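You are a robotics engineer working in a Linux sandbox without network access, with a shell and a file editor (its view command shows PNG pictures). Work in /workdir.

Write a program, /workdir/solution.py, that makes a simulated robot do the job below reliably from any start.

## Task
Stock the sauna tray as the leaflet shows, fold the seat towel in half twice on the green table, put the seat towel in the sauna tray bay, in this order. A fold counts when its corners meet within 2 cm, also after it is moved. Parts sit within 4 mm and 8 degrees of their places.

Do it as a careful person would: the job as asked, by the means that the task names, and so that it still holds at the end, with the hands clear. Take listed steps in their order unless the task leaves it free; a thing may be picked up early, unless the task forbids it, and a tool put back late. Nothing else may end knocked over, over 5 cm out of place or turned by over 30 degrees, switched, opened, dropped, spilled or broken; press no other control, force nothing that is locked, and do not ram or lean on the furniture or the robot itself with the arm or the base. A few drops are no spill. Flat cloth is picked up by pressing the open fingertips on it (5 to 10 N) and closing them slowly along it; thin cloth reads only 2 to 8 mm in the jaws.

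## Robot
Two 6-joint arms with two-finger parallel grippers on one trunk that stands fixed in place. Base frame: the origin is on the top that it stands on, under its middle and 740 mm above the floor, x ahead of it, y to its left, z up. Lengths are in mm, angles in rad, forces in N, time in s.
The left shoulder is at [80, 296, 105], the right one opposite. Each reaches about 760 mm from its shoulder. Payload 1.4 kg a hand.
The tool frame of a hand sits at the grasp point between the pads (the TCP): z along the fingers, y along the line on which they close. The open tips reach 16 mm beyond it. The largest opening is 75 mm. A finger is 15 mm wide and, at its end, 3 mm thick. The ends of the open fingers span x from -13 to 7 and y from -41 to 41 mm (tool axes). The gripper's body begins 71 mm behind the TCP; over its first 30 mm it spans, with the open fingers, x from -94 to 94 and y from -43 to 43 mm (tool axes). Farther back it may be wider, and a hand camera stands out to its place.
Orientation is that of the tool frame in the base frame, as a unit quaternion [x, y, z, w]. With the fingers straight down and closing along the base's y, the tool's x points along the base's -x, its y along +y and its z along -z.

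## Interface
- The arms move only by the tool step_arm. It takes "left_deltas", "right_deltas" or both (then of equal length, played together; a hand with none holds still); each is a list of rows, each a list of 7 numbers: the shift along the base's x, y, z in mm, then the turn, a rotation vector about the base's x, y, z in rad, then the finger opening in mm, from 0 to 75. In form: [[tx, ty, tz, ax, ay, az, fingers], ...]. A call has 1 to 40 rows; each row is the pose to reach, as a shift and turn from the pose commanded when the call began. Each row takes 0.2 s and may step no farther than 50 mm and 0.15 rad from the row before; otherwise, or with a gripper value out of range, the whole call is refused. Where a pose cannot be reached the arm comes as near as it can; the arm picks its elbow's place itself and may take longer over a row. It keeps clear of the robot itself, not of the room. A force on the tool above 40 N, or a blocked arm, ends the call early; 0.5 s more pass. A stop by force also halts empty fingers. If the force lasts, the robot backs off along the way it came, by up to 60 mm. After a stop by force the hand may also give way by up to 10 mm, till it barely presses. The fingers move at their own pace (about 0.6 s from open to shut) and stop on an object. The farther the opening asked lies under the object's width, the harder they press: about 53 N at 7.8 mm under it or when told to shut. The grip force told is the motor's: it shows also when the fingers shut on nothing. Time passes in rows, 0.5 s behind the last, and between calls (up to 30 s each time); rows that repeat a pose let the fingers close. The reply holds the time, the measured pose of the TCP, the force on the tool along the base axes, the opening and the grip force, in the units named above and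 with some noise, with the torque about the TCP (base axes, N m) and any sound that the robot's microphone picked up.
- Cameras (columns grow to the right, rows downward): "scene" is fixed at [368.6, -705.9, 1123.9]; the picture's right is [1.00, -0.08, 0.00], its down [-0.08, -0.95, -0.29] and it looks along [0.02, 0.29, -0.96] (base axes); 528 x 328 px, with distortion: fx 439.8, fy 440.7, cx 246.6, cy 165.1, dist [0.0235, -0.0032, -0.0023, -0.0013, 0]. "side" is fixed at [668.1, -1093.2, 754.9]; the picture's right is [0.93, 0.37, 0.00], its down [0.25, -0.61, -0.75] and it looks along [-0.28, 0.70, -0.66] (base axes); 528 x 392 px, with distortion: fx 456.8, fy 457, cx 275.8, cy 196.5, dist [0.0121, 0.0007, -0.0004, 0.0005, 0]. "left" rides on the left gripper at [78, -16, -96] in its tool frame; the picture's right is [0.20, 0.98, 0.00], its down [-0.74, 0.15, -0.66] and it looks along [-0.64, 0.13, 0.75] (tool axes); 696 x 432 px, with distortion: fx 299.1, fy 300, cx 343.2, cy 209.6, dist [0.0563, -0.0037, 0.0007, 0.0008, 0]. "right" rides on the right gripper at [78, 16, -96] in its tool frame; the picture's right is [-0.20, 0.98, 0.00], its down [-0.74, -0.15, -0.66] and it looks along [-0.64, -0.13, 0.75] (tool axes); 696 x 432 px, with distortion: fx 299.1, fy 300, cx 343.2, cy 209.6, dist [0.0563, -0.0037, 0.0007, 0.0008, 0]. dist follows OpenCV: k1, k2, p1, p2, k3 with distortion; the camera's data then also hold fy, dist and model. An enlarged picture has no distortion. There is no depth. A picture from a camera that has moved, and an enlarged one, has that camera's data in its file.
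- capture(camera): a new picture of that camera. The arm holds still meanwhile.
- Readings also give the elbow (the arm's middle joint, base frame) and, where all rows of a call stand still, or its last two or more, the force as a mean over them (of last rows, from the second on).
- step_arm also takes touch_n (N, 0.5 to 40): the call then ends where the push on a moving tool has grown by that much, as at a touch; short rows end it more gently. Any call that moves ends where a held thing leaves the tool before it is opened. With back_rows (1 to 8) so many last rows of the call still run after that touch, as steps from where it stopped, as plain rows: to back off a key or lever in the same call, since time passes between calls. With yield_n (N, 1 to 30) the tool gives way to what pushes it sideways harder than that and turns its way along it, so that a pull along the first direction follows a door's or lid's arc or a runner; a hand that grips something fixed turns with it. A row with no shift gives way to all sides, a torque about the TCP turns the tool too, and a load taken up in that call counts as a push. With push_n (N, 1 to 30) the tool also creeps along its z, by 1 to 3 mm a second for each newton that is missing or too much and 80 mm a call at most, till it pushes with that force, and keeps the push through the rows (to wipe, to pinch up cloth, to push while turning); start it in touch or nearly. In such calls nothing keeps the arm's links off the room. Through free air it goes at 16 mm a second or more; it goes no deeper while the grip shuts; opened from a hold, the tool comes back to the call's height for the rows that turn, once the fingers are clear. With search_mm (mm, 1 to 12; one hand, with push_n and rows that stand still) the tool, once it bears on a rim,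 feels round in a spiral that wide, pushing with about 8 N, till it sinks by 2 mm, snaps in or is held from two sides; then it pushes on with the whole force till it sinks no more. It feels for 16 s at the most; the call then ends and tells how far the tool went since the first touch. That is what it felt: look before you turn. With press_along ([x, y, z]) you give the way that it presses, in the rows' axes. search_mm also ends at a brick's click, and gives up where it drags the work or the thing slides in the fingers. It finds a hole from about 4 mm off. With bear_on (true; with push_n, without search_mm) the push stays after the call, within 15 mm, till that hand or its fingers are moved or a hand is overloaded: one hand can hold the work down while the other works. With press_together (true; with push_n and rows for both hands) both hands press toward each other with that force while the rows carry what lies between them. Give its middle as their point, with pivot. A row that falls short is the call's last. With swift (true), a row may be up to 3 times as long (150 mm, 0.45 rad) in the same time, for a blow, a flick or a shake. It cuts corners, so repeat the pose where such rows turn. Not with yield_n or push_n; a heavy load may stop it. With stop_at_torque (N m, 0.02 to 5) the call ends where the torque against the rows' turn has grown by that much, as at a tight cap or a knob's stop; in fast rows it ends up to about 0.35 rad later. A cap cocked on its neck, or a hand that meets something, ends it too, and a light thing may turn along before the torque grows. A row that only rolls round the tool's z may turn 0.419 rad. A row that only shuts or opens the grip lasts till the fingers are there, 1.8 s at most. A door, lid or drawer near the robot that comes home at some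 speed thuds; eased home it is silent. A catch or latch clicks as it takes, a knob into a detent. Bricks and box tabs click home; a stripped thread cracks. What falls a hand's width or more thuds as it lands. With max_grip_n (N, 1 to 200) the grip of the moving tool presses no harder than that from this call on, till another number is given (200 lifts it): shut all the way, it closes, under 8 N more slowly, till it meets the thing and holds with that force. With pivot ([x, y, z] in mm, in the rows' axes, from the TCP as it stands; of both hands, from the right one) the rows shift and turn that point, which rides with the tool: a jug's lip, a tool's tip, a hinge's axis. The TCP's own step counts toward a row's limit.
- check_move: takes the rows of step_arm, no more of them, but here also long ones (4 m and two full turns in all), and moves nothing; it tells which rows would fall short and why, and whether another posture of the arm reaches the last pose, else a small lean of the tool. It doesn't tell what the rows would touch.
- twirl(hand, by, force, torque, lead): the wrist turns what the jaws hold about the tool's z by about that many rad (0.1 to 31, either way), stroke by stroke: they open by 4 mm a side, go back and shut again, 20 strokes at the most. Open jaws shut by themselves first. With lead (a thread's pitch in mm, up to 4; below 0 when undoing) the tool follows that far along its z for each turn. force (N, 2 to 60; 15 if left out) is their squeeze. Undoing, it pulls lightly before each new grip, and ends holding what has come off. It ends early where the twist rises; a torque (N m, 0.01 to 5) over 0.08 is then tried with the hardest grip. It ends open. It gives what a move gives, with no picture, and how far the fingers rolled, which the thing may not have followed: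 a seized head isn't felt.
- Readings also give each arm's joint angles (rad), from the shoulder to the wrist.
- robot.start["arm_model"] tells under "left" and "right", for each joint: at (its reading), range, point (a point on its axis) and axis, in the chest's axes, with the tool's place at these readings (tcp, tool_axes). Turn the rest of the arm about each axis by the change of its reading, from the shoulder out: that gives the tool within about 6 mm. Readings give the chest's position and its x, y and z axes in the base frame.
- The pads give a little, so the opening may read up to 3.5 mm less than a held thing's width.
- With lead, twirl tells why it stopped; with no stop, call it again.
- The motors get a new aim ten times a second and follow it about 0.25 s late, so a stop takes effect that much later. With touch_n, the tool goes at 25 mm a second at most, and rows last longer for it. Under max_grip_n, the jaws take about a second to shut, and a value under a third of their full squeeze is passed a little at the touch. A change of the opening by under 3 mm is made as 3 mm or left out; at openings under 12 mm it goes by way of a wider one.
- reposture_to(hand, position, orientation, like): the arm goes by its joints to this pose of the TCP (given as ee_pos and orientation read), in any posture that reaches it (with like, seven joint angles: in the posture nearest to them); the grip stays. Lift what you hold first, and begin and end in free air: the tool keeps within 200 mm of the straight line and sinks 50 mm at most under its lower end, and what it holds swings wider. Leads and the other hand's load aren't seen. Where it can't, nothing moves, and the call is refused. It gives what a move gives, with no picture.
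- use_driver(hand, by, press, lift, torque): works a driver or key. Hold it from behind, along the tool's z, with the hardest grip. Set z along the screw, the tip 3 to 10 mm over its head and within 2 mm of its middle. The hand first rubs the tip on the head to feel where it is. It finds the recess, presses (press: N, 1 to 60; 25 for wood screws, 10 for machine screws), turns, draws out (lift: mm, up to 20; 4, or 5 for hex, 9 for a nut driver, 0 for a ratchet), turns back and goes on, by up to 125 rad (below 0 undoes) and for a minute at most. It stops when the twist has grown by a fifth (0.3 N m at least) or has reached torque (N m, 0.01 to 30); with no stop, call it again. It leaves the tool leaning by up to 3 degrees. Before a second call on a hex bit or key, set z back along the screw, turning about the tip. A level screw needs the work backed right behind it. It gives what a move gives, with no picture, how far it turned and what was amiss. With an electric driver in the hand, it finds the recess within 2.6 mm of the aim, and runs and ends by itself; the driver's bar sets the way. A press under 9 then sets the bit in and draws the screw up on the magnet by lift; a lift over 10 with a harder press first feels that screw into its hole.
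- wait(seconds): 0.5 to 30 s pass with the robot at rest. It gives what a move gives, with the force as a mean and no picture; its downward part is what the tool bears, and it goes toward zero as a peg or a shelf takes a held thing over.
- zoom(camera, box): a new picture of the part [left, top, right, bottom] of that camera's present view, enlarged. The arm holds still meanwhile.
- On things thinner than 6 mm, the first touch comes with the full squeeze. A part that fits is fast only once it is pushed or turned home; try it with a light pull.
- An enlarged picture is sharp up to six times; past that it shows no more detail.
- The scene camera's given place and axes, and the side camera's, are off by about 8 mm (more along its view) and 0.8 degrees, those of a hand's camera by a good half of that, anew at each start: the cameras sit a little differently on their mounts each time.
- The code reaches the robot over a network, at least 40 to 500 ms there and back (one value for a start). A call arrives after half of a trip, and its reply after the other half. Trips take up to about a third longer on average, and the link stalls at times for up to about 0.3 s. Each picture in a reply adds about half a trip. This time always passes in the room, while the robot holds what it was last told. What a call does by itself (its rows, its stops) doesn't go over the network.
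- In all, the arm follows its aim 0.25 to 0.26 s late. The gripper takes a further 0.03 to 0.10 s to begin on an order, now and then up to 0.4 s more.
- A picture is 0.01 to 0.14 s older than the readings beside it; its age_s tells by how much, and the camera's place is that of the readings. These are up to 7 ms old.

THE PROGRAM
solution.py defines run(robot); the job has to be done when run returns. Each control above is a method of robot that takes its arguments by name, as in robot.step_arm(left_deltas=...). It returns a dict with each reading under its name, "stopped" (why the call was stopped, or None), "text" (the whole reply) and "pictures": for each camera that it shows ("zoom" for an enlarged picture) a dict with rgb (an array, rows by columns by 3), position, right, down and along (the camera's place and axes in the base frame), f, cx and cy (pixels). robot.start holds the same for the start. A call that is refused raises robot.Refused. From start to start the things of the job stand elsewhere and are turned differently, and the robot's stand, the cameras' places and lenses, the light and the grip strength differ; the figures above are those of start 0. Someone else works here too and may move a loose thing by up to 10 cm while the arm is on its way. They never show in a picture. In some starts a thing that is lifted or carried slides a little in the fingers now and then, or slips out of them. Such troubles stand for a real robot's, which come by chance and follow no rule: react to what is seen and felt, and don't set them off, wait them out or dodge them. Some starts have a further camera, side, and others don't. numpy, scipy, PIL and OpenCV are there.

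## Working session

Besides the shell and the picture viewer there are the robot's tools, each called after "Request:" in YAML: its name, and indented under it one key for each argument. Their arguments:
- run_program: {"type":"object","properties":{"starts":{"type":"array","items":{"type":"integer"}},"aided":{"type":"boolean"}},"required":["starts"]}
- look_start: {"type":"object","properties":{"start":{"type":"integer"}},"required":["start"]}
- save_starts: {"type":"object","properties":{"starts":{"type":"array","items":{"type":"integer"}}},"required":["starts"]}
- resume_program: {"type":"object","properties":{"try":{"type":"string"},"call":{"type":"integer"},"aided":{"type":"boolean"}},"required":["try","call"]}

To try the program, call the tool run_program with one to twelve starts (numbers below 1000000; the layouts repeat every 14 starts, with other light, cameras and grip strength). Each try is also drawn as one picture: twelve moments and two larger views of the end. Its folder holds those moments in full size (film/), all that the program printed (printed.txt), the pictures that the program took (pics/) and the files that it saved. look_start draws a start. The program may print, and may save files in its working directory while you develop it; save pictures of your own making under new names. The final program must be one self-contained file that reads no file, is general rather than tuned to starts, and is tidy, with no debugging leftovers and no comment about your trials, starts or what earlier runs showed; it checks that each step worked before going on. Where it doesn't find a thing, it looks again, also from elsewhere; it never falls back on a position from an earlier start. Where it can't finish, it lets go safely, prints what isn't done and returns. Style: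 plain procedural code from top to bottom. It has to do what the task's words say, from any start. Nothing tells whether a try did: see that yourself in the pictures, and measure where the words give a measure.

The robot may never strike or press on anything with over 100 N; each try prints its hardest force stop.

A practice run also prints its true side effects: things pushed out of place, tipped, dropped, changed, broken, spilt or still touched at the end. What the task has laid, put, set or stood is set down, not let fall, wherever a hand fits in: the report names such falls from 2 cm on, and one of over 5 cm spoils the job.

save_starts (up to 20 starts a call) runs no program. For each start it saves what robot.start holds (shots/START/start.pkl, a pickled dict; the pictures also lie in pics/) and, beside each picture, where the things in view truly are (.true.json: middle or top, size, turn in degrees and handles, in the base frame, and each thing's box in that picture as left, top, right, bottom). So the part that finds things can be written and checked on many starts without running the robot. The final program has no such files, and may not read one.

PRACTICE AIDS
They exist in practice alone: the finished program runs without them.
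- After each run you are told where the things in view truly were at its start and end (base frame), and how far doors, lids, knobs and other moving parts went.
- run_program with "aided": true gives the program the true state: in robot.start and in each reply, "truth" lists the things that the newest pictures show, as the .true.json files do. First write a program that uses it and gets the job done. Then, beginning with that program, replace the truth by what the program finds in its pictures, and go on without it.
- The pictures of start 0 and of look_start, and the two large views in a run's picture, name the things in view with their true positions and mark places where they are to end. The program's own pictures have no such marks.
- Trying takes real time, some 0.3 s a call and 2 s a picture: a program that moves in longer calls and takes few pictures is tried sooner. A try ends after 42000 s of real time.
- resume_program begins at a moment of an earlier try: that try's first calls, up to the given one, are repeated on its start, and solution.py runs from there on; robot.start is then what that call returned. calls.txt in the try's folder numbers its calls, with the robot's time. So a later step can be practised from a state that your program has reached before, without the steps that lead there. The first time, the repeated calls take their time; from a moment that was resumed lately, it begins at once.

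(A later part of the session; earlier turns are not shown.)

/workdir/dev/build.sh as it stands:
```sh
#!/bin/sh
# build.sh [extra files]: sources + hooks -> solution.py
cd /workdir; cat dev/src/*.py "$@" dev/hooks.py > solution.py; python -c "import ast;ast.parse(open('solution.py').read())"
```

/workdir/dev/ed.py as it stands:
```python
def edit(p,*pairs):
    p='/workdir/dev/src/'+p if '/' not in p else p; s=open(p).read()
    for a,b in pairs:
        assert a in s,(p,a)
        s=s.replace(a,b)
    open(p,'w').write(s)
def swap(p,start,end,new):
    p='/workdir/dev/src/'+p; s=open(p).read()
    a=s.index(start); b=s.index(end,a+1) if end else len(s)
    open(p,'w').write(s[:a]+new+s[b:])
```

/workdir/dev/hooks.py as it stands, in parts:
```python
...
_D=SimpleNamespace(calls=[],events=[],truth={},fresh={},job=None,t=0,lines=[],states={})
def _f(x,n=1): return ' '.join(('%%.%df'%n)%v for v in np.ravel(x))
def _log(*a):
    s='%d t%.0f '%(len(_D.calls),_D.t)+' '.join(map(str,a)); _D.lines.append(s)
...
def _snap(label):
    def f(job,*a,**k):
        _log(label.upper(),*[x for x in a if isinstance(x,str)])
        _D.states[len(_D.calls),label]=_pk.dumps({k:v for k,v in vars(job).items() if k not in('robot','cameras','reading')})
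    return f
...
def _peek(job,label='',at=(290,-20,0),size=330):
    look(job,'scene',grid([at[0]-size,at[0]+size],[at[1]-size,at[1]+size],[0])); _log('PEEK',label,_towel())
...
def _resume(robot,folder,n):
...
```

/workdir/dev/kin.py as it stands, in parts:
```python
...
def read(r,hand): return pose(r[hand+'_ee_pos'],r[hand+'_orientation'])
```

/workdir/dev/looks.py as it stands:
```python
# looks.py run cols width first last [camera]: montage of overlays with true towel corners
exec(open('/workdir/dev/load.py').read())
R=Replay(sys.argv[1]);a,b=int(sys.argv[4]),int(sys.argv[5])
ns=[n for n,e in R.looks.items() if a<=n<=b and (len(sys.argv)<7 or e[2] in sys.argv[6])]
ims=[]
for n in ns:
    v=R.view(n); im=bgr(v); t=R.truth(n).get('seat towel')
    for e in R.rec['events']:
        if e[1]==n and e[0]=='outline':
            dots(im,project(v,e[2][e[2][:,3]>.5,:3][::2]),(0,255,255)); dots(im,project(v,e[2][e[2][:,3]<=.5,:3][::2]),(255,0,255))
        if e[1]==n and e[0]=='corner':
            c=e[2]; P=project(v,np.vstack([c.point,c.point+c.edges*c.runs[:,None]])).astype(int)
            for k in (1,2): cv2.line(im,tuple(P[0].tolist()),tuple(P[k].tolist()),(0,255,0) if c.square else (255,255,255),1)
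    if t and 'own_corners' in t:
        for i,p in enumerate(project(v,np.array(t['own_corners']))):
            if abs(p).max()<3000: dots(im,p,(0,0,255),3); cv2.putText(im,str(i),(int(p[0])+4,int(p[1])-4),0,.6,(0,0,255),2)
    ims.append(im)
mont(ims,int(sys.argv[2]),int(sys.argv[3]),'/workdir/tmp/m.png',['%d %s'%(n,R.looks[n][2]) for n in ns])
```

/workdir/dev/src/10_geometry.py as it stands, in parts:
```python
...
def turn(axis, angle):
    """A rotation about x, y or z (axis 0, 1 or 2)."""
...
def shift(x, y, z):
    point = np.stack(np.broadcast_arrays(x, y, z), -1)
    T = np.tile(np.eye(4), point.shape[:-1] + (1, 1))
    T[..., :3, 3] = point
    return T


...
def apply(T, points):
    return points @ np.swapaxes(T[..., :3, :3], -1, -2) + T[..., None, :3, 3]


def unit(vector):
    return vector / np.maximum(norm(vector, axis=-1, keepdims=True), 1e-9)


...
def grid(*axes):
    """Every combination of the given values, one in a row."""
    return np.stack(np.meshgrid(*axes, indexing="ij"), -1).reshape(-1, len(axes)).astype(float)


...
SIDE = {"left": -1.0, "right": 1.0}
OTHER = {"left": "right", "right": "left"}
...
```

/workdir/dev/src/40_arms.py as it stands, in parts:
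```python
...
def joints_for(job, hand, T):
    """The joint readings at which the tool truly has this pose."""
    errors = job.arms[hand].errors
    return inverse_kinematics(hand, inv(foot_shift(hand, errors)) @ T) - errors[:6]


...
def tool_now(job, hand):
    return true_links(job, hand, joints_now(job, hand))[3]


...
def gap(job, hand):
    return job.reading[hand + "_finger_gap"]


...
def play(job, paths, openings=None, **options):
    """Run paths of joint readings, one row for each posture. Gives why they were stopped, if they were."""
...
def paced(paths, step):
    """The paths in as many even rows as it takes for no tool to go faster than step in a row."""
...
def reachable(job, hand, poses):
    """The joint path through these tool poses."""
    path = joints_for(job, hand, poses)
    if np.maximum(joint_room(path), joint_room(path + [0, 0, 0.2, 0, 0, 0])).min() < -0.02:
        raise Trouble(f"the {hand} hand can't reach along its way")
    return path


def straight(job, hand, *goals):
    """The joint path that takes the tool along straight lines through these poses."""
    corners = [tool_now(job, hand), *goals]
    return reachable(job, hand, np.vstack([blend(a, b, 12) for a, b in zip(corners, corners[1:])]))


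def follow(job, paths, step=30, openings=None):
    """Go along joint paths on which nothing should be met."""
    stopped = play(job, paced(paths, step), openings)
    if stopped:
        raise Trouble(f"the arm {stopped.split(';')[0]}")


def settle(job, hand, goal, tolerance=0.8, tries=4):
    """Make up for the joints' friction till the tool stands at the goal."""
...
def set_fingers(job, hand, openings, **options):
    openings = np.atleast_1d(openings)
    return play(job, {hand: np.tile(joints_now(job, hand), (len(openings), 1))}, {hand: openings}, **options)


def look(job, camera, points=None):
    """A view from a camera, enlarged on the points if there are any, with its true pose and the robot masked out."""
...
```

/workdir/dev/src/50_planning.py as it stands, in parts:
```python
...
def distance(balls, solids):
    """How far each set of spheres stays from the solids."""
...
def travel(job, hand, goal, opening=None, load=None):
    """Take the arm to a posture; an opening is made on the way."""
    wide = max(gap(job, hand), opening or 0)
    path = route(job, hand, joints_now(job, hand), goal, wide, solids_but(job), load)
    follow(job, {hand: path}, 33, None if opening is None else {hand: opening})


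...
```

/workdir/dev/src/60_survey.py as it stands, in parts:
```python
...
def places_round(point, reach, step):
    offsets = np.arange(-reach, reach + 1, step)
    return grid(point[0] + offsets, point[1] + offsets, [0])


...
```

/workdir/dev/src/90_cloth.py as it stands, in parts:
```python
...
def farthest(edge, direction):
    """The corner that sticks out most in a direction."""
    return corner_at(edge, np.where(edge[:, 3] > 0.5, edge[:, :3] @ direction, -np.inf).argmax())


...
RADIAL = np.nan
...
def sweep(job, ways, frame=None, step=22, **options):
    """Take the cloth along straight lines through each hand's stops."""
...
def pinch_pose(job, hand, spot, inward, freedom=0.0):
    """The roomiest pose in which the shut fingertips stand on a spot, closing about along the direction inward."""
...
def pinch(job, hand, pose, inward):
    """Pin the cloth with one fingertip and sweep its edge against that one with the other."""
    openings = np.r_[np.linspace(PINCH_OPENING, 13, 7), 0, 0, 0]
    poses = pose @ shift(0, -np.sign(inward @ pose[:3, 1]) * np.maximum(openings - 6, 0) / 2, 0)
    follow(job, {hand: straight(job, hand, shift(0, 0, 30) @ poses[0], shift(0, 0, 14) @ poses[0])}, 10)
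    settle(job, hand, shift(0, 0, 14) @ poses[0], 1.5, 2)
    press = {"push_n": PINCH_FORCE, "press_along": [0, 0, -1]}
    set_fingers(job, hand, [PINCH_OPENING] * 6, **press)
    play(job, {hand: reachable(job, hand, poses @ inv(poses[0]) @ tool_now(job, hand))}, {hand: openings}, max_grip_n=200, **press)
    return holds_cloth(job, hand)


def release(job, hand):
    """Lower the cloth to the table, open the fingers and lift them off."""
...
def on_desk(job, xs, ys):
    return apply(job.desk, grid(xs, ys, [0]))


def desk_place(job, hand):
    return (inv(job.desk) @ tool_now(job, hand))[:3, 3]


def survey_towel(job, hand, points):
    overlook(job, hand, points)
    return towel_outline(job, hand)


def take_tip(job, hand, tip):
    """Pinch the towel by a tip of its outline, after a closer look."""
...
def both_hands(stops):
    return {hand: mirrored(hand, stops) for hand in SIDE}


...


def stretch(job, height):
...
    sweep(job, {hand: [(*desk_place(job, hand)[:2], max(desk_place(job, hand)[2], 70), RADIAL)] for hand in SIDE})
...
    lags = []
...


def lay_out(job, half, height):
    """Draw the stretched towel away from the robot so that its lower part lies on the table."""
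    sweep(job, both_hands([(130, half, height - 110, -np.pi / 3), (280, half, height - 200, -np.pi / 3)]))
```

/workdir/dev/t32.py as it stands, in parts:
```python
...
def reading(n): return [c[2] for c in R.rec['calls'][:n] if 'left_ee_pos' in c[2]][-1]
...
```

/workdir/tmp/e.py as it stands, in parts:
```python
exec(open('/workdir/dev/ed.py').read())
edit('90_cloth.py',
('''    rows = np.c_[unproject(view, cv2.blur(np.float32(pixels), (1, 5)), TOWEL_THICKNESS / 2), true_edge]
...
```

```bash
cd /workdir && cut -c1-220 runs/031_start2/log.txt && python dev/looks.py 031_start2 3 420 330 400
```

```text
346 t613   step r 1 d -13.6 6.9 0.1 at 351 3 67 F 1 1 0 gap 59.9 0.1  
347 t615   step r 4 d -0.6 -0.2 -33.5 at 350 1 35 F 1 1 1 gap 59.9 0.0  
348 t616   step r 1 d 1.0 1.2 -1.7 at 350 1 35 F 0 -0 -0 gap 59.9 0.1  
349 t617   step r 1 d -0.0 2.0 -1.3 at 352 3 35 F -2 -1 -0 gap 59.9 0.1  
350 t619   step r 6 d 0.0 0.0 0.0 at 351 2 26 F 2 3 9 gap 59.9 0.1 {'push_n': 7} 
352 t622   step r 11 d 0.0 0.0 -0.0 at 348 2 24 F -2 -1 7 gap 8.1 32.2 {'max_grip_n': 200, 'push_n': 7} 
352 t622 PINCHED 8.1 true z 21.2
353 t622 STRETCH
354 t625   step l 7 d -0.3 0.2 17.3 at 268 237 70 F 0 -0 0 gap 2.2 56.0  
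354 t625   step r 7 d -0.4 -0.7 48.8 at 352 3 69 F -1 -1 -0 gap 7.8 30.5  
355 t628   step l 14 d -39.6 -200.4 274.8 at 231 33 345 F 1 -1 -0 gap 2.2 56.0  
355 t628   step r 14 d -112.5 -206.8 265.3 at 238 -200 332 F 0 0 -2 gap 7.8 30.0  
356 t633   step l 20 d -2.1 70.9 -0.8 at 228 96 348 F 1 -3 1 gap 2.2 56.2 {'touch_n': 7} 
356 t633   step r 20 d 1.1 -70.8 2.5 at 236 -264 335 F 0 3 -1 gap 7.8 30.2 {'touch_n': 7} 
357 t636   step l 11 d -0.1 31.8 -4.6 at 230 106 352 F 1 -9 1 gap 2.2 55.8 {'touch_n': 7} 
357 t636   step r 11 d 2.7 -29.3 0.5 at 246 -275 334 F -0 9 -0 gap 7.8 30.2 {'touch_n': 7} 
358 t638   step l 4 d -22.9 -10.5 -8.9 at 221 104 344 F 1 -8 1 gap 1.9 56.1  
358 t638   step r 4 d -27.3 11.4 1.3 at 228 -270 335 F 0 7 1 gap 7.8 30.5  
358 t638 half 184.16748165071795
359 t638 PEEK  TRUE 239 -259 326 | 188 -359 135 | 267 -198 236 | 234 102 320 open 0.16
360 t638 LAY_OUT
361 t643   step l 18 d 236.6 -2.0 -206.8 at 459 100 124 F -3 -7 -1 gap 1.9 56.2  
361 t643   step r 18 d 233.7 6.4 -201.0 at 460 -269 129 F -3 7 -3 gap 7.6 29.6  
362 t643 PEEK  TRUE 466 -258 113 | 329 -350 3 | 477 -185 8 | 463 101 104 open 0.27
362 t643 RELEASE right
363 t645   step r 7 d 0.6 0.1 -93.3 at 463 -266 42 F 0 10 3 gap 7.6 29.1  
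364 t647   step r 3 d 0.0 0.0 0.0 at 459 -287 44 F -1 -1 1 gap 43.5 0.0  
365 t649   step r 6 d -0.5 -0.1 75.1 at 458 -289 117 F 2 1 0 gap 43.5 0.1  
366 t653   step r 17 d -211.8 239.2 184.1 at 246 -52 304 F -0 0 -0 gap 43.5 0.0  
367 t653  outline right 684 TRUE 520 -136 11 | 361 -301 3 | 498 -98 3 | 454 133 108 open 0.43
367 t653  corner 328 -256 BLUNT 122 runs [164  62] true#1 err -33.2 44.8 -1.0
367 t653 END
367 t653 END cpu 1 8
```

View /workdir/tmp/m.png

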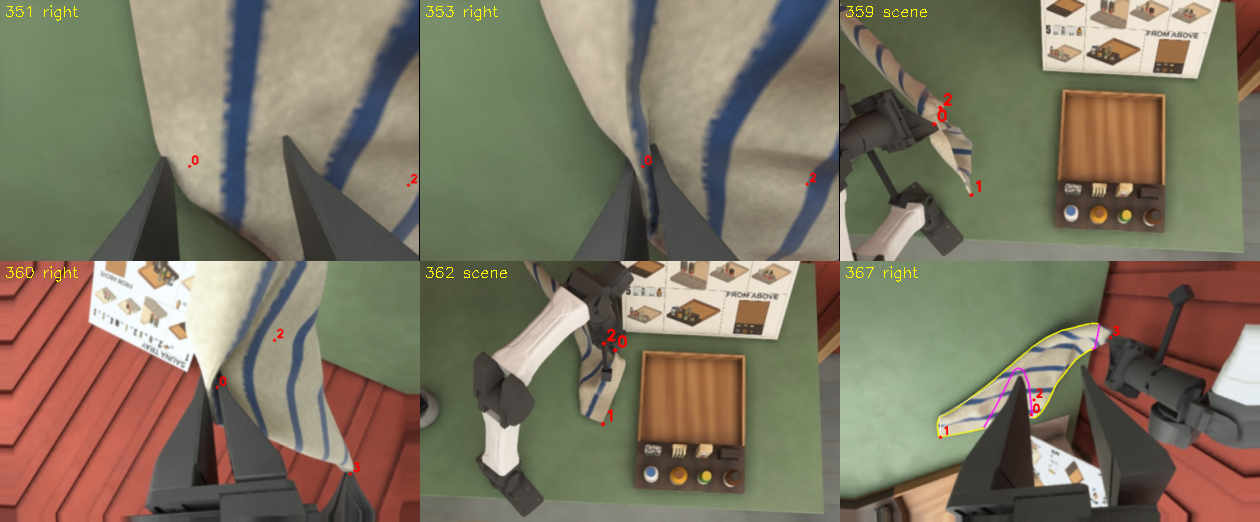

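```bash
cd /workdir
python - <<'EOF'
exec(open('/workdir/dev/ed.py').read())
swap('90_cloth.py','def stretch','def lay_out','''def half_span(job):
    return norm(desk_place(job, "left") - desk_place(job, "right")) / 2


def stretch(job, height):
    """Lift the towel with both hands and part them till the cloth holds them back. Gives half their distance."""
    sweep(job, {hand: [(*desk_place(job, hand)[:2], max(desk_place(job, hand)[2], 70), RADIAL)] for hand in SIDE})
    sweep(job, both_hands([(60, min(half_span(job), 125), height, -np.pi / 3)]), step=30)
    lags = []
    while half_span(job) < 250 and (len(lags) < 2 or lags[-1] < 7):
        wanted = half_span(job) + 14
        sweep(job, both_hands([(60, wanted, height, -np.pi / 3)]), step=8)
        lags.append(wanted - half_span(job))
    sweep(job, both_hands([(40, half_span(job) - sum(lags[-2:]) - 6, height, -np.pi / 3)]))
    return half_span(job)


''')
EOF
cat > dev/x3.py <<'EOF'


def _main(robot):
    job=_resume(robot,'027_start2',321); hand='left'; other=OTHER[hand]
    here=desk_place(job,hand); sweep(job,{hand:[(*here[:2],60,RADIAL)]})
    edge=survey_towel(job,other,places_round((236,-220),60,60))
    take_tip(job,other,farthest(edge,np.array([0,-1.0,0]))); look(job,other)
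    half=stretch(job,350); _log('half',half); _peek(job); look(job,other)
    lay_out(job,half,330); _peek(job)
    release(job,other)
    edge=survey_towel(job,other,on_desk(job,[-20,60,140],[-170,0,170]))
    for s in (-1,1): farthest(edge,job.desk[:3,:3]@[-1,s,0])
    _snap('end')(job)
EOF
sh dev/build.sh dev/x3.py
```

```text
(no output)
```

Request:
resume_program:
  try: "027_start2"
  call: 321
  aided: true

```text
start 2: the program ran to its end; ended at 616 s after 26 calls; force stops 0; side effects: st cloth is still touched; picture: runs/032_start2/film.png
truly, at the start (base frame, mm): tar shampoo bottle middle [453.0, -198.0, 57.0], turned -25.0 degrees; lotion bottle middle [154.0, -330.0, 52.0], turned 131.0 degrees; birch scent bottle middle [250.0, -316.0, 49.0], turned -47.0 degrees; sauna honey bottle middle [179.0, -428.0, 40.0], turned -138.0 degrees; tar soap bar middle [300.0, -375.0, 35.0], turned 103.0 degrees; sauna sand timer middle [482.0, -267.0, 9.0], turned -44.0 degrees; nail brush middle [354.0, -253.0, 43.0], turned -136.0 degrees; pumice stone middle [242.0, -461.0, 38.0], turned 78.0 degrees; seat towel middle [217.0, -139.0, 21.0], its own corners [[182.0, -137.0, 3.0], [99.0, -172.0, 3.0], [236.0, -263.0, 3.0], [270.0, 8.0, 3.0]], 29% lying open; green table top [375.0, -191.0, 0.0], turned -45.0 degrees; sauna tray bay top [541.0, -463.0, 5.0], turned -45.0 degrees; sauna tray middle [502.0, -502.0, 15.0], turned -45.0 degrees
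truly, at the end (base frame, mm): tar shampoo bottle middle [466.0, -675.0, 63.0], turned -69.0 degrees; lotion bottle middle [330.0, -537.0, 58.0], turned 11.0 degrees; birch scent bottle middle [420.0, -629.0, 55.0], turned 147.0 degrees; sauna honey bottle middle [378.0, -584.0, 46.0], turned 117.0 degrees; tar soap bar middle [504.0, -628.0, 41.0], turned 135.0 degrees; sauna sand timer middle [458.0, -583.0, 71.0], turned -45.0 degrees; nail brush middle [418.0, -540.0, 49.0], turned -45.0 degrees; pumice stone middle [372.0, -497.0, 44.0], turned 134.0 degrees; seat towel middle [289.0, -45.0, 27.0], its own corners [[206.0, -11.0, 3.0], [184.0, -247.0, 3.0], [436.0, -118.0, 3.0], [338.0, 88.0, 188.0]], 54% lying open; green table top [375.0, -191.0, 0.0], turned -45.0 degrees; sauna tray bay top [541.0, -463.0, 5.0], turned -45.0 degrees; sauna tray middle [502.0, -502.0, 15.0], turned -45.0 degrees; leaflet middle [753.0, -277.0, 133.0], turned -45.0 degrees
<run_path>.Trouble: the towel slipped out of the fingers
347 t616 END cpu 1 8
```

```bash
cd /workdir && cut -c1-170 runs/032_start2/log.txt && python dev/looks.py 032_start2 3 420 320 400
```

```text
326 t577   step l 17 d -1.6 -0.7 38.0 at 265 -28 60 F 2 -1 1 gap 2.2 56.5  
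327 t582   step r 20 d 478.1 210.2 -98.0 at 312 -347 239 F -0 -0 0 gap 75.1 0.0  
328 t583   step r 4 d -24.4 124.6 -16.9 at 285 -221 221 F -0 -0 0 gap 75.1 0.0  
329 t583  outline right 380 TRUE 182 -137 3 | 99 -172 3 | 238 -263 3 | 275 -12 37 open 0.29
329 t583  corner 235 -269 square 85 runs [ 70 102] true#2 err -2.8 -6.1 -1.0
329 t583 TAKE_TIP right
330 t587   step r 12 d -45.6 -23.1 -152.4 at 239 -245 69 F 0 0 0 gap 44.0 0.1  
331 t587  outline right 417 TRUE 182 -137 3 | 99 -172 3 | 238 -263 3 | 275 -12 37 open 0.29
331 t587  corner 239 -269 square 83 runs [60 52] true#2 err 0.9 -5.8 -1.0
331 t587 PINCH right
332 t589   step r 5 d 2.5 -18.1 -36.3 at 241 -261 32 F 1 -1 1 gap 44.0 0.0  
333 t590   step r 1 d 0.2 -2.1 1.0 at 241 -262 32 F 1 0 0 gap 44.0 0.0  
334 t592   step r 6 d 0.0 0.0 0.0 at 240 -263 24 F 0 1 0 gap 44.0 0.1 {'push_n': 7} 
335 t595   step r 10 d 2.8 19.1 0.0 at 242 -249 19 F 1 -2 10 gap 3.0 11.2 {'max_grip_n': 200, 'push_n': 7} 
336 t595 STRETCH
337 t597   step l 6 d -0.2 0.3 15.1 at 264 -27 74 F 2 -2 1 gap 2.2 55.7  
337 t597   step r 6 d -0.0 0.1 53.6 at 245 -244 70 F -0 0 -1 gap 2.7 9.9  
338 t601   step l 14 d -36.3 56.3 291.3 at 230 30 366 F 1 -1 1 gap 2.2 55.9  
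338 t601   step r 14 d -5.3 48.5 285.1 at 238 -195 356 F 0 -0 -1 gap 2.7 9.5  
339 t603   step l 6 d -1.9 13.8 0.2 at 226 44 366 F 1 -0 1 gap 2.2 56.0  
339 t603   step r 6 d 1.6 -14.3 -0.5 at 240 -210 354 F -0 -0 1 gap 2.7 9.7  
340 t605   step l 6 d 1.8 14.2 -0.6 at 226 58 364 F 1 -0 1 gap 2.2 56.1  
340 t605   step r 6 d -0.6 -13.9 0.9 at 239 -223 357 F -1 1 -1 gap 2.7 9.8  
341 t606   step l 6 d 1.0 13.3 0.7 at 228 69 366 F -0 -1 1 gap 2.2 55.5  
341 t606   step r 6 d -0.4 -14.8 -1.3 at 240 -236 354 F 0 -0 0 gap 2.7 9.7  
342 t609   step l 6 d -1.4 14.5 -0.8 at 226 82 366 F 1 -1 1 gap 2.2 56.1  
342 t609   step r 6 d -0.9 -13.4 1.1 at 238 -250 355 F -0 1 1 gap 2.7 10.6  
343 t611   step l 6 d 0.8 15.4 -1.1 at 227 90 369 F 0 -3 1 gap 2.2 55.6  
343 t611   step r 6 d 1.2 -12.7 -0.3 at 241 -255 355 F 1 2 1 gap 3.0 11.2  
344 t612   step l 3 d -20.4 -16.4 -3.9 at 208 82 362 F 1 -1 0 gap 2.2 56.0  
344 t612   step r 3 d -21.8 14.4 -0.5 at 218 -248 356 F 0 0 -1 gap 2.7 10.7  
344 t612 half 169.71694401060867
345 t612 PEEK  TRUE 208 -16 3 | 145 -126 15 | 225 -246 344 | 222 83 336 open 0.19
346 t612 LAY_OUT
347 t616   step l 20 d 249.9 4.6 -224.6 at 333 82 209 F -2 0 -3 gap 2.2 56.1  stopped in row 14 (right hand): the held thing left the tool; the commanded pose is now th
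347 t616   step r 20 d 242.9 -1.4 -221.7 at 338 -252 206 F -1 -0 -1 gap 0.8 0.0  stopped in row 14 (right hand): the held thing left the tool; the commanded pose is now t
347 t616 CRASH <run_path>.Trouble: the towel slipped out of the fingers < 1786, in sweep < 1919, in lay_out < 1946, in _main < 2058, in run < Traceback (most recent call 
347 t616 END cpu 1 8
```

View /workdir/tmp/m.png

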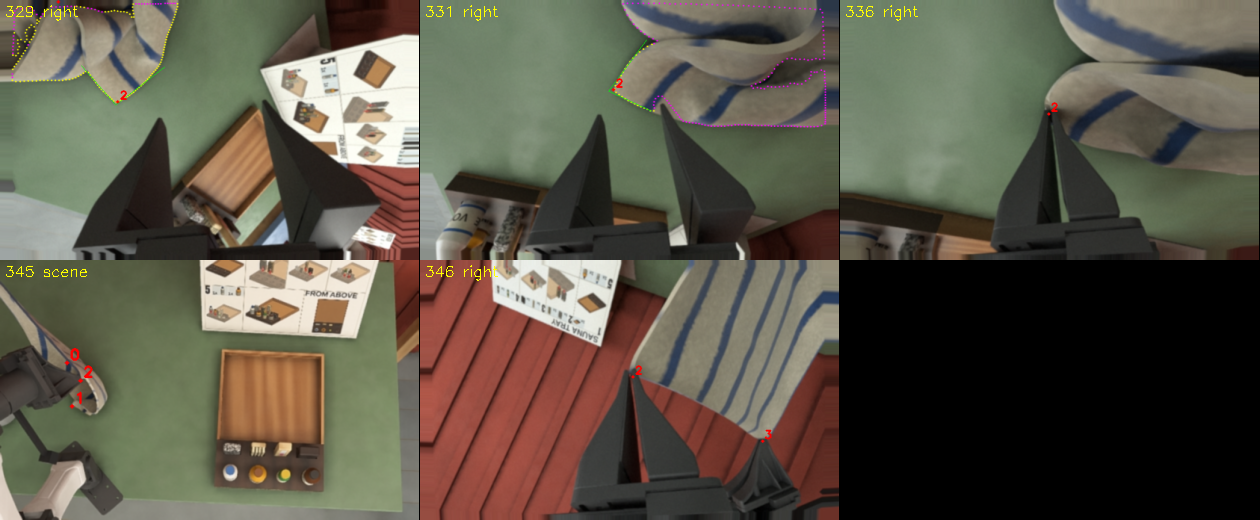

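```bash
cd /workdir && grep -h "max_grip" runs/021_start2/log.txt | cut -c1-130 | head -8; cat > dev/x3.py <<'EOF'


def _main(robot):
    job=_resume(robot,'032_start2',335); h='right'
    set_fingers(job,h,[0,0,0])
    set_fingers(job,h,[0,0,0],max_grip_n=200)
    set_fingers(job,h,[0,0,0],max_grip_n=40)
    set_fingers(job,h,[0,0,0],max_grip_n=200)
    set_fingers(job,h,[7,7])
    set_fingers(job,h,[0,0,0])
    set_fingers(job,h,[15,15])
    set_fingers(job,h,[0,0,0])
    set_fingers(job,h,[15,15])
    set_fingers(job,h,[0,0,0],max_grip_n=200)
    set_fingers(job,h,[15,15])
    set_fingers(job,h,[0,0,0],max_grip_n=45)
    for c in _D.calls[-12:]: _log(c[2]['t'],[l for l in c[2]['text'].split('\n') if ':' not in l or 'grip' in l])
EOF
sh dev/build.sh dev/x3.py
```

```text
55 t76   step r 3 d 0.0 0.0 0.0 at 240 -465 59 F 1 -0 1 gap 19.2 55.9 {'max_grip_n': 55} 
78 t115   step r 3 d 0.0 0.0 0.0 at 353 -249 79 F -0 -1 -0 gap 32.9 56.4 {'max_grip_n': 55} 
107 t173   step r 3 d 0.0 0.0 0.0 at 299 -363 64 F 1 -0 4 gap 23.5 55.6 {'max_grip_n': 55} 
130 t212   step r 3 d 0.0 0.0 0.0 at 477 -274 20 F 1 -0 0 gap 29.2 55.9 {'max_grip_n': 55} 
144 t238   step r 3 d 0.0 0.0 0.0 at 383 -182 22 F -1 -0 0 gap 29.2 56.3 {'max_grip_n': 55} 
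160 t268   step r 3 d 0.0 0.0 0.0 at 427 67 77 F 0 1 -0 gap 17.0 55.4 {'max_grip_n': 55} 
184 t310   step r 3 d 0.0 0.0 0.0 at 455 -196 77 F -1 -0 -0 gap 35.1 56.5 {'max_grip_n': 55} 
204 t345   step r 3 d 0.0 0.0 0.0 at 250 -315 60 F -2 -0 0 gap 27.8 56.4 {'max_grip_n': 55} 
```

Request:
resume_program:
  try: "032_start2"
  call: 335

```text
start 2: the program ran to its end; ended at 616 s after 16 calls; force stops 0; side effects: st cloth is still touched; picture: runs/033_start2/film.png
truly, at the start (base frame, mm): tar shampoo bottle middle [453.0, -198.0, 57.0], turned -25.0 degrees; lotion bottle middle [154.0, -330.0, 52.0], turned 131.0 degrees; birch scent bottle middle [250.0, -316.0, 49.0], turned -47.0 degrees; sauna honey bottle middle [179.0, -428.0, 40.0], turned -138.0 degrees; tar soap bar middle [300.0, -375.0, 35.0], turned 103.0 degrees; sauna sand timer middle [482.0, -267.0, 9.0], turned -44.0 degrees; nail brush middle [354.0, -253.0, 43.0], turned -136.0 degrees; pumice stone middle [242.0, -461.0, 38.0], turned 78.0 degrees; seat towel middle [217.0, -139.0, 21.0], its own corners [[182.0, -137.0, 3.0], [99.0, -172.0, 3.0], [236.0, -263.0, 3.0], [270.0, 8.0, 3.0]], 29% lying open; green table top [375.0, -191.0, 0.0], turned -45.0 degrees; sauna tray bay top [541.0, -463.0, 5.0], turned -45.0 degrees; sauna tray middle [502.0, -502.0, 15.0], turned -45.0 degrees
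truly, at the end (base frame, mm): tar shampoo bottle middle [466.0, -675.0, 63.0], turned -69.0 degrees; lotion bottle middle [330.0, -537.0, 58.0], turned 11.0 degrees; birch scent bottle middle [420.0, -629.0, 55.0], turned 147.0 degrees; sauna honey bottle middle [378.0, -584.0, 46.0], turned 117.0 degrees; tar soap bar middle [504.0, -628.0, 41.0], turned 135.0 degrees; sauna sand timer middle [458.0, -583.0, 71.0], turned -45.0 degrees; nail brush middle [418.0, -540.0, 49.0], turned -45.0 degrees; pumice stone middle [372.0, -497.0, 44.0], turned 134.0 degrees; seat towel middle [217.0, -139.0, 21.0], its own corners [[182.0, -137.0, 3.0], [99.0, -172.0, 3.0], [239.0, -250.0, 4.0], [275.0, -12.0, 37.0]], 29% lying open; green table top [375.0, -191.0, 0.0], turned -45.0 degrees; sauna tray bay top [541.0, -463.0, 5.0], turned -45.0 degrees; sauna tray middle [502.0, -502.0, 15.0], turned -45.0 degrees
351 t616 END cpu 0 8
```

```bash
cd /workdir && cut -c1-170 runs/033_start2/log.txt
```

```text
340 t599   step r 3 d 0.0 0.0 0.0 at 242 -249 19 F 2 -2 9 gap 3.0 11.3  
341 t600   step r 3 d 0.0 0.0 0.0 at 242 -249 19 F -0 -3 9 gap 3.0 11.5 {'max_grip_n': 200} 
342 t601   step r 3 d 0.0 0.0 0.0 at 242 -248 19 F 1 -3 8 gap 2.4 33.6 {'max_grip_n': 40} 
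343 t603   step r 3 d 0.0 0.0 0.0 at 242 -248 19 F 2 -2 8 gap 2.4 56.0 {'max_grip_n': 200} 
344 t605   step r 2 d 0.0 0.0 0.0 at 241 -249 20 F 0 0 2 gap 6.8 0.3  
345 t606   step r 3 d 0.0 0.0 0.0 at 241 -249 20 F 1 0 3 gap 2.2 48.6  
346 t608   step r 2 d 0.0 0.0 0.0 at 240 -249 20 F 0 0 2 gap 15.1 0.1  
347 t609   step r 3 d 0.0 0.0 0.0 at 241 -249 20 F 1 0 3 gap 1.9 56.4  
348 t611   step r 2 d 0.0 0.0 0.0 at 241 -250 20 F -1 -0 3 gap 15.1 0.0  
349 t612   step r 3 d 0.0 0.0 0.0 at 241 -249 21 F -1 -0 2 gap 1.9 56.4 {'max_grip_n': 200} 
350 t614   step r 2 d 0.0 0.0 0.0 at 241 -250 20 F 1 0 3 gap 15.1 0.1  
351 t616   step r 3 d 0.0 0.0 0.0 at 241 -249 21 F 0 2 2 gap 1.9 55.8 {'max_grip_n': 45} 
351 t616 598.6 []
351 t616 599.9 []
351 t616 601.3 []
351 t616 602.6 []
351 t616 604.8 []
351 t616 606.5 []
351 t616 607.9 []
351 t616 609.4 []
351 t616 610.8 []
351 t616 612.3 []
351 t616 613.7 []
351 t616 615.6 []
351 t616 END cpu 0 8
```

```bash
cd /workdir
python - <<'EOF'
exec(open('/workdir/dev/ed.py').read())
edit('90_cloth.py',(''' {hand: openings}, max_grip_n=200, **press)
''',''' {hand: openings}, **press)
    for force in (40, 200):
        set_fingers(job, hand, [0] * 3, max_grip_n=force)
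'''))
swap('90_cloth.py','def lay_out',None,'''def lay_out(job, half):
    """Draw the stretched towel away from the robot so that its lower part lies on the table."""
    sweep(job, both_hands([(x, half, z, -np.pi / 3) for x, z in [(40, 345), (170, 290), (250, 200), (280, 100)]]))
''')
EOF
cat > dev/x3.py <<'EOF'


def _main(robot):
    job=_resume(robot,'032_start2',351); hand='left'; other=OTHER[hand]
    set_fingers(job,other,[0,0],max_grip_n=200)
    half=stretch(job,410); _log('half',half); _peek(job); look(job,other)
    lay_out(job,half); _peek(job)
    release(job,other); release(job,hand)
    edge=survey_towel(job,other,on_desk(job,[-20,60,140],[-170,0,170]))
    for s in (-1,1): farthest(edge,job.desk[:3,:3]@[-1,s,0])
    _snap('end')(job)
EOF
sh dev/build.sh dev/x3.py
```

```text
(no output)
```

Request:
resume_program:
  try: "033_start2"
  call: 351
  aided: true

```text
start 2: the program ran to its end; ended at 621 s after 6 calls; force stops 0; side effects: st cloth is still touched; picture: runs/034_start2/film.png
truly, at the start (base frame, mm): tar shampoo bottle middle [453.0, -198.0, 57.0], turned -25.0 degrees; lotion bottle middle [154.0, -330.0, 52.0], turned 131.0 degrees; birch scent bottle middle [250.0, -316.0, 49.0], turned -47.0 degrees; sauna honey bottle middle [179.0, -428.0, 40.0], turned -138.0 degrees; tar soap bar middle [300.0, -375.0, 35.0], turned 103.0 degrees; sauna sand timer middle [482.0, -267.0, 9.0], turned -44.0 degrees; nail brush middle [354.0, -253.0, 43.0], turned -136.0 degrees; pumice stone middle [242.0, -461.0, 38.0], turned 78.0 degrees; seat towel middle [217.0, -139.0, 21.0], its own corners [[182.0, -137.0, 3.0], [99.0, -172.0, 3.0], [236.0, -263.0, 3.0], [270.0, 8.0, 3.0]], 29% lying open; green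 table top [375.0, -191.0, 0.0], turned -45.0 degrees; sauna tray bay top [541.0, -463.0, 5.0], turned -45.0 degrees; sauna tray middle [502.0, -502.0, 15.0], turned -45.0 degrees
truly, at the end (base frame, mm): tar shampoo bottle middle [466.0, -675.0, 63.0], turned -69.0 degrees; lotion bottle middle [330.0, -537.0, 58.0], turned 11.0 degrees; birch scent bottle middle [420.0, -629.0, 55.0], turned 147.0 degrees; sauna honey bottle middle [378.0, -584.0, 46.0], turned 117.0 degrees; tar soap bar middle [504.0, -628.0, 41.0], turned 135.0 degrees; sauna sand timer middle [458.0, -583.0, 71.0], turned -45.0 degrees; nail brush middle [418.0, -540.0, 49.0], turned -45.0 degrees; pumice stone middle [372.0, -497.0, 44.0], turned 134.0 degrees; seat towel middle [217.0, -138.0, 22.0], its own corners [[182.0, -137.0, 3.0], [99.0, -172.0, 3.0], [244.0, -265.0, 4.0], [275.0, -12.0, 49.0]], 29% lying open; green table top [375.0, -191.0, 0.0], turned -45.0 degrees; sauna tray bay top [541.0, -463.0, 5.0], turned -45.0 degrees; sauna tray middle [502.0, -502.0, 15.0], turned -45.0 degrees
<run_path>.Trouble: the towel slipped out of the fingers
357 t621 END cpu 0 8
```

```bash
cd /workdir && cut -c1-170 runs/034_start2/log.txt && python dev/looks.py 034_start2 2 560 320 400
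```

```text
356 t619   step r 2 d 0.0 0.0 0.0 at 241 -249 21 F 1 0 2 gap 1.9 55.2 {'max_grip_n': 200} 
356 t619 STRETCH
357 t621   step l 6 d -0.2 0.3 15.1 at 266 -28 71 F -1 0 -0 gap 2.2 56.1  stopped in row 5 (right hand): the held thing left the tool; the commanded pose is now the
357 t621   step r 6 d -0.0 0.1 51.9 at 244 -245 55 F 1 0 0 gap 0.0 32.1  stopped in row 5 (right hand): the held thing left the tool; the commanded pose is now the
357 t621 CRASH <run_path>.Trouble: the towel slipped out of the fingers < 1786, in sweep < 1908, in stretch < 1945, in _main < 2058, in run < Traceback (most recent call 
357 t621 END cpu 0 8Traceback (most recent call last):
  File "/workdir/dev/looks.py", line 18, in <module>
    mont(ims,int(sys.argv[2]),int(sys.argv[3]),'/workdir/tmp/m.png',['%d %s'%(n,R.looks[n][2]) for n in ns])
    ~~~~^^^^^^^^^^^^^^^^^^^^^^^^^^^^^^^^^^^^^^^^^^^^^^^^^^^^^^^^^^^^^^^^^^^^^^^^^^^^^^^^^^^^^^^^^^^^^^^^^^^^
  File "/workdir/dev/mont.py", line 4, in mont
    h=int(w*ims[0].shape[0]/ims[0].shape[1])
            ~~~^^^
IndexError: list index out of range
```

View /workdir/tmp/m.png

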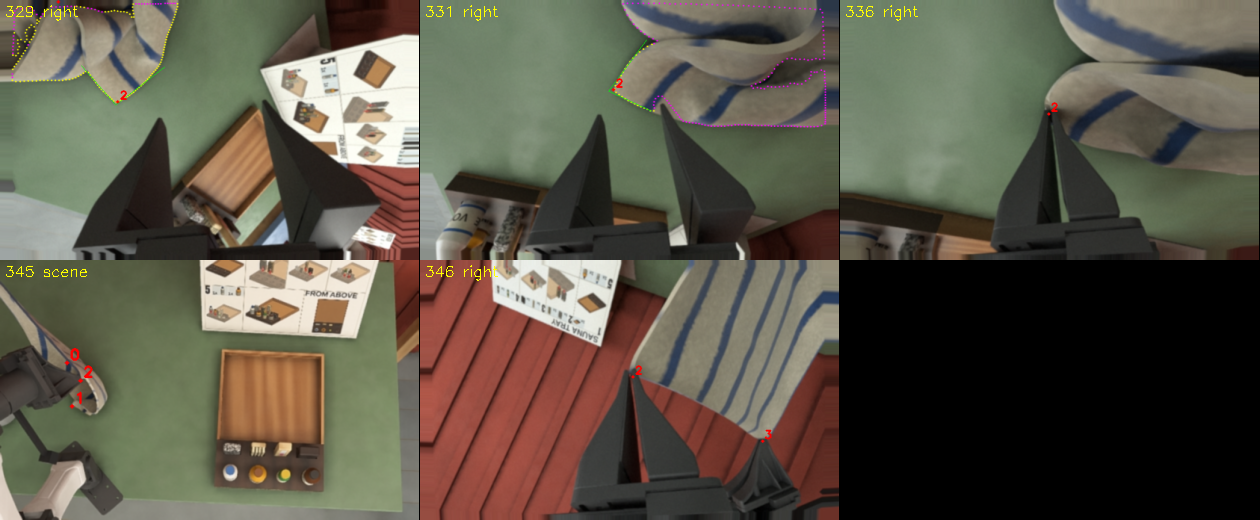

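```bash
cd /workdir && sed -i "s/'032_start2',351/'032_start2',343/" dev/x3.py && sh dev/build.sh dev/x3.py
```

```text
(no output)
```

Request:
resume_program:
  try: "033_start2"
  call: 343
  aided: true

```text
start 2: the program ran to its end; ended at 651 s after 27 calls; force stops 0; side effects: none; picture: runs/035_start2/film.png
truly, at the start (base frame, mm): tar shampoo bottle middle [453.0, -198.0, 57.0], turned -25.0 degrees; lotion bottle middle [154.0, -330.0, 52.0], turned 131.0 degrees; birch scent bottle middle [250.0, -316.0, 49.0], turned -47.0 degrees; sauna honey bottle middle [179.0, -428.0, 40.0], turned -138.0 degrees; tar soap bar middle [300.0, -375.0, 35.0], turned 103.0 degrees; sauna sand timer middle [482.0, -267.0, 9.0], turned -44.0 degrees; nail brush middle [354.0, -253.0, 43.0], turned -136.0 degrees; pumice stone middle [242.0, -461.0, 38.0], turned 78.0 degrees; seat towel middle [217.0, -139.0, 21.0], its own corners [[182.0, -137.0, 3.0], [99.0, -172.0, 3.0], [236.0, -263.0, 3.0], [270.0, 8.0, 3.0]], 29% lying open; green table top [375.0, -191.0, 0.0], turned -45.0 degrees; sauna tray bay top [541.0, -463.0, 5.0], turned -45.0 degrees; sauna tray middle [502.0, -502.0, 15.0], turned -45.0 degrees
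truly, at the end (base frame, mm): tar shampoo bottle middle [466.0, -675.0, 63.0], turned -69.0 degrees; lotion bottle middle [330.0, -537.0, 58.0], turned 11.0 degrees; birch scent bottle middle [420.0, -629.0, 55.0], turned 147.0 degrees; sauna honey bottle middle [378.0, -584.0, 46.0], turned 117.0 degrees; tar soap bar middle [504.0, -628.0, 41.0], turned 135.0 degrees; sauna sand timer middle [458.0, -583.0, 71.0], turned -45.0 degrees; nail brush middle [418.0, -540.0, 49.0], turned -45.0 degrees; pumice stone middle [372.0, -497.0, 44.0], turned 134.0 degrees; seat towel middle [393.0, -59.0, 5.0], its own corners [[211.0, 78.0, 3.0], [248.0, -253.0, 3.0], [384.0, -182.0, 8.0], [424.0, 130.0, 4.0]], 73% lying open; green table top [375.0, -191.0, 0.0], turned -45.0 degrees; sauna tray bay top [541.0, -463.0, 5.0], turned -45.0 degrees
370 t650 END cpu 1 8
```

```bash
cd /workdir && cut -c1-170 runs/035_start2/log.txt | grep -v "step l" && python dev/looks.py 035_start2 2 560 320 400
```

```text
348 t606   step r 2 d 0.0 0.0 0.0 at 242 -248 19 F 2 -1 8 gap 2.4 55.7 {'max_grip_n': 200} 
348 t606 STRETCH
349 t608   step r 6 d -0.0 0.1 53.3 at 244 -244 70 F 1 0 1 gap 1.9 56.1  
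350 t612   step r 16 d -5.2 48.0 345.7 at 237 -197 418 F 0 1 1 gap 1.9 55.7  
351 t615   step r 9 d 1.6 -14.0 -2.1 at 239 -209 414 F 2 1 -1 gap 1.9 55.5  
352 t618   step r 8 d -1.0 -15.1 1.1 at 238 -224 414 F -0 0 0 gap 1.9 56.3  
353 t620   step r 7 d 0.6 -13.5 1.7 at 240 -236 416 F 1 0 -1 gap 1.9 55.9  
354 t622   step r 8 d -0.9 -14.6 -1.4 at 238 -247 414 F 0 1 1 gap 1.9 56.4  
355 t624   step r 8 d 0.2 -14.2 1.0 at 239 -255 416 F 1 2 0 gap 1.9 55.9  
356 t627   step r 8 d -0.5 -13.8 -1.4 at 242 -260 416 F -0 7 0 gap 1.9 56.1  
357 t629   step r 6 d -23.8 21.8 -1.2 at 225 -254 414 F 1 2 -1 gap 1.9 55.9  
357 t629 half 173.2128618291785
358 t629 PEEK  TRUE 239 74 8 | 235 -254 12 | 233 -251 405 | 224 82 397 open 0.06
359 t629 LAY_OUT
360 t634   step r 20 d 211.9 1.1 -228.5 at 436 -254 185 F -1 4 -0 gap 2.2 56.2  
361 t636   step r 4 d 25.0 1.6 -81.8 at 463 -251 101 F -2 5 -1 gap 2.2 56.5  
362 t636 PEEK  TRUE 211 78 3 | 247 -252 3 | 463 -249 85 | 463 89 85 open 0.72
362 t636 RELEASE right
363 t638   step r 5 d 0.5 0.1 -65.0 at 464 -248 36 F -2 6 1 gap 2.2 55.9  
364 t640   step r 3 d 0.0 0.0 0.0 at 460 -263 36 F -1 0 0 gap 44.0 0.0  
365 t642   step r 6 d -0.5 -0.1 75.1 at 461 -265 112 F 1 1 -0 gap 44.0 0.0  
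365 t642 RELEASE left
369 t650   step r 13 d -308.0 179.4 94.9 at 154 -85 211 F 0 0 1 gap 44.0 0.0  
370 t650  outline right 863 TRUE 211 78 3 | 248 -253 3 | 384 -182 8 | 424 130 4 open 0.73
370 t650  corner 248 -258 square 87 runs [220 220] true#1 err 0.3 -4.7 -1.0
370 t650  corner 209 83 square 89 runs [192 220] true#0 err -1.6 4.7 -1.0
370 t650 END
370 t650 END cpu 1 8
```

View /workdir/tmp/m.png

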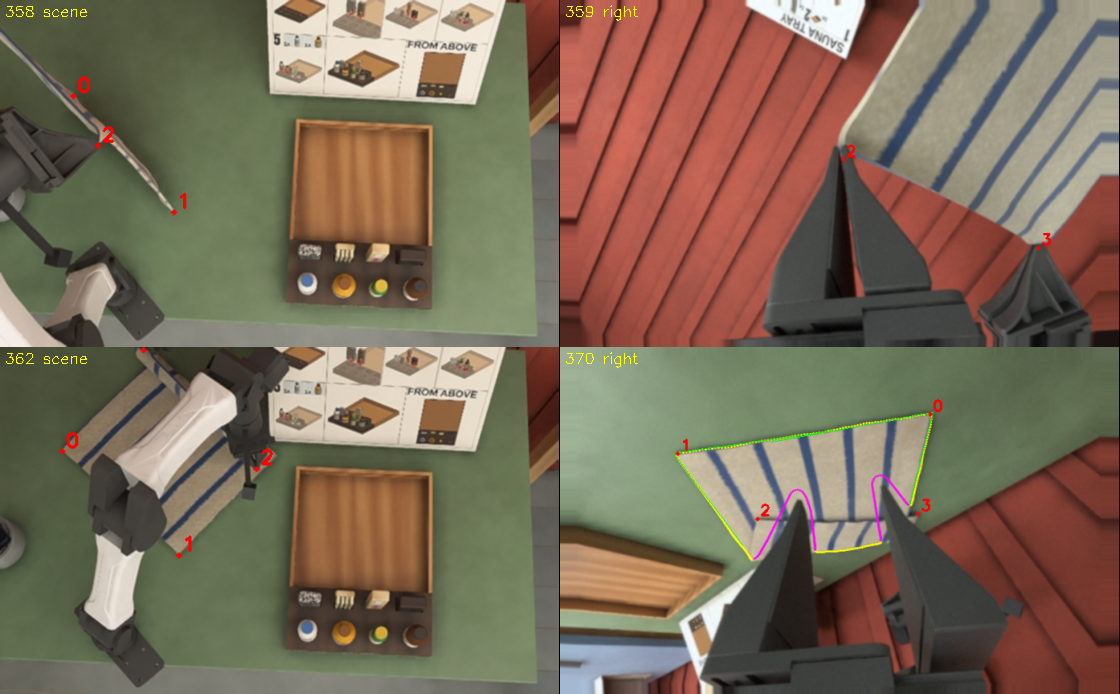

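```bash
cd /workdir
cat > dev/xlib.py <<'EOF'


def _zoom(job,hand): look(job,hand,tool_now(job,hand)[:3,3]+grid([-55,55],[-55,55],[-25,10]))
def _true(job,hand,at):
    look(job,hand); return np.array(_D.fresh['seat towel']['own_corners'])
def _pinch(job,hand,spot,inward,opening=44,pinned=1.0,sway=0.0,force=7,rows=7,pose=None):
    pose=pinch_pose(job,hand,spot,inward) if pose is None else pose
    s=np.sign(inward@pose[:3,1])
    pose=pose@shift(0,0,16)@turn(0,-s*sway)@shift(0,0,-16)
    openings = np.r_[np.linspace(opening, 13, rows), 0, 0, 0]
    half=np.maximum(openings-6,0)/2
    poses = shift(*(-inward*pinned*half[:,None]*np.cos(sway)).T)@shift(0,0,half*np.sin(sway))@pose
    travel(job, hand, joints_for(job, hand, shift(0, 0, 45) @ poses[0]), opening)
    follow(job, {hand: straight(job, hand, shift(0, 0, 14) @ poses[0])}, 10)
    settle(job, hand, shift(0, 0, 14) @ poses[0], 1.5, 2)
    press = {"push_n": force, "press_along": [0, 0, -1]}
    for _ in range(4):
        z=tool_now(job,hand)[2,3]
        set_fingers(job, hand, [opening] * 5, **press)
        if z-tool_now(job,hand)[2,3]<1.5: break
    _log('DOWN',_f((tool_now(job,hand)-poses[0])[:3,3]))
    _zoom(job,hand)
    play(job, {hand: reachable(job, hand, poses @ inv(poses[0]) @ tool_now(job, hand))}, {hand: openings}, **press)
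    if job.reading[hand+'_grasp_force']<40:
        for f in (40,200): set_fingers(job,hand,[0]*3,max_grip_n=f)
    _log('PINCHED',gap(job,hand),_f((tool_now(job,hand)-pose)[:3,3]))
    return pose
EOF
cat > dev/x3.py <<'EOF'
def _main(robot):
    job=_resume(robot,'035_start2',370); h='right'
    C=_true(job,h,0); ex=np.array([.994,.11,0]); ey=np.array([-.11,.994,0])
    for label,off,inward,kw in [('official',27*ex+14*ey,ex,dict(opening=46,pinned=0)),
                                ('edge',22*ex+14*ey,ex,dict()),
                                ('edge sway',22*ex+14*ey,ex,dict(sway=0.17)),
                                ('diag',20*ex+20*ey,unit(ex+ey),dict(opening=50))]:
        c=C[1]*[1,1,0]; _log('TEST',label)
        pose=_pinch(job,h,c+off,inward,**kw)
        play(job,paced({h:straight(job,h,shift(0,0,45)@pose)},12)); _zoom(job,h)
        _log('LIFTED',gap(job,h),'corner in tool',_f(apply(inv(tool_now(job,h)),np.array(_D.fresh['seat towel']['own_corners']))[1]))
        play(job,paced({h:straight(job,h,shift(0,0,8)@pose)},12))
        set_fingers(job,h,[15,25,35]); play(job,paced({h:straight(job,h,shift(0,0,50)@pose)},12))
        C=_true(job,h,0); _log('AFTER',_f(C[1]-c))
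EOF
sh dev/build.sh dev/xlib.py dev/x3.py
```

```text
(no output)
```

Request:
resume_program:
  try: "035_start2"
  call: 370
  aided: true

```text
start 2: the program ran to its end; ended at 751 s after 67 calls; force stops 0; side effects: none; picture: runs/036_start2/film.png
truly, at the start (base frame, mm): tar shampoo bottle middle [453.0, -198.0, 57.0], turned -25.0 degrees; lotion bottle middle [154.0, -330.0, 52.0], turned 131.0 degrees; birch scent bottle middle [250.0, -316.0, 49.0], turned -47.0 degrees; sauna honey bottle middle [179.0, -428.0, 40.0], turned -138.0 degrees; tar soap bar middle [300.0, -375.0, 35.0], turned 103.0 degrees; sauna sand timer middle [482.0, -267.0, 9.0], turned -44.0 degrees; nail brush middle [354.0, -253.0, 43.0], turned -136.0 degrees; pumice stone middle [242.0, -461.0, 38.0], turned 78.0 degrees; seat towel middle [217.0, -139.0, 21.0], its own corners [[182.0, -137.0, 3.0], [99.0, -172.0, 3.0], [236.0, -263.0, 3.0], [270.0, 8.0, 3.0]], 29% lying open; green table top [375.0, -191.0, 0.0], turned -45.0 degrees; sauna tray bay top [541.0, -463.0, 5.0], turned -45.0 degrees; sauna tray middle [502.0, -502.0, 15.0], turned -45.0 degrees
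truly, at the end (base frame, mm): tar shampoo bottle middle [466.0, -675.0, 63.0], turned -69.0 degrees; lotion bottle middle [330.0, -537.0, 58.0], turned 11.0 degrees; birch scent bottle middle [420.0, -629.0, 55.0], turned 147.0 degrees; sauna honey bottle middle [378.0, -584.0, 46.0], turned 117.0 degrees; tar soap bar middle [504.0, -628.0, 41.0], turned 135.0 degrees; sauna sand timer middle [458.0, -583.0, 71.0], turned -45.0 degrees; nail brush middle [418.0, -540.0, 49.0], turned -45.0 degrees; pumice stone middle [372.0, -497.0, 44.0], turned 134.0 degrees; seat towel middle [381.0, -70.0, 5.0], its own corners [[204.0, 65.0, 3.0], [232.0, -253.0, 11.0], [363.0, -191.0, 8.0], [426.0, 121.0, 4.0]], 72% lying open; green table top [375.0, -191.0, 0.0], turned -45.0 degrees; sauna tray bay top [541.0, -463.0, 5.0], turned -45.0 degrees; sauna tray middle [502.0, -502.0, 15.0], turned -45.0 degrees
437 t751 END cpu 1 8
```

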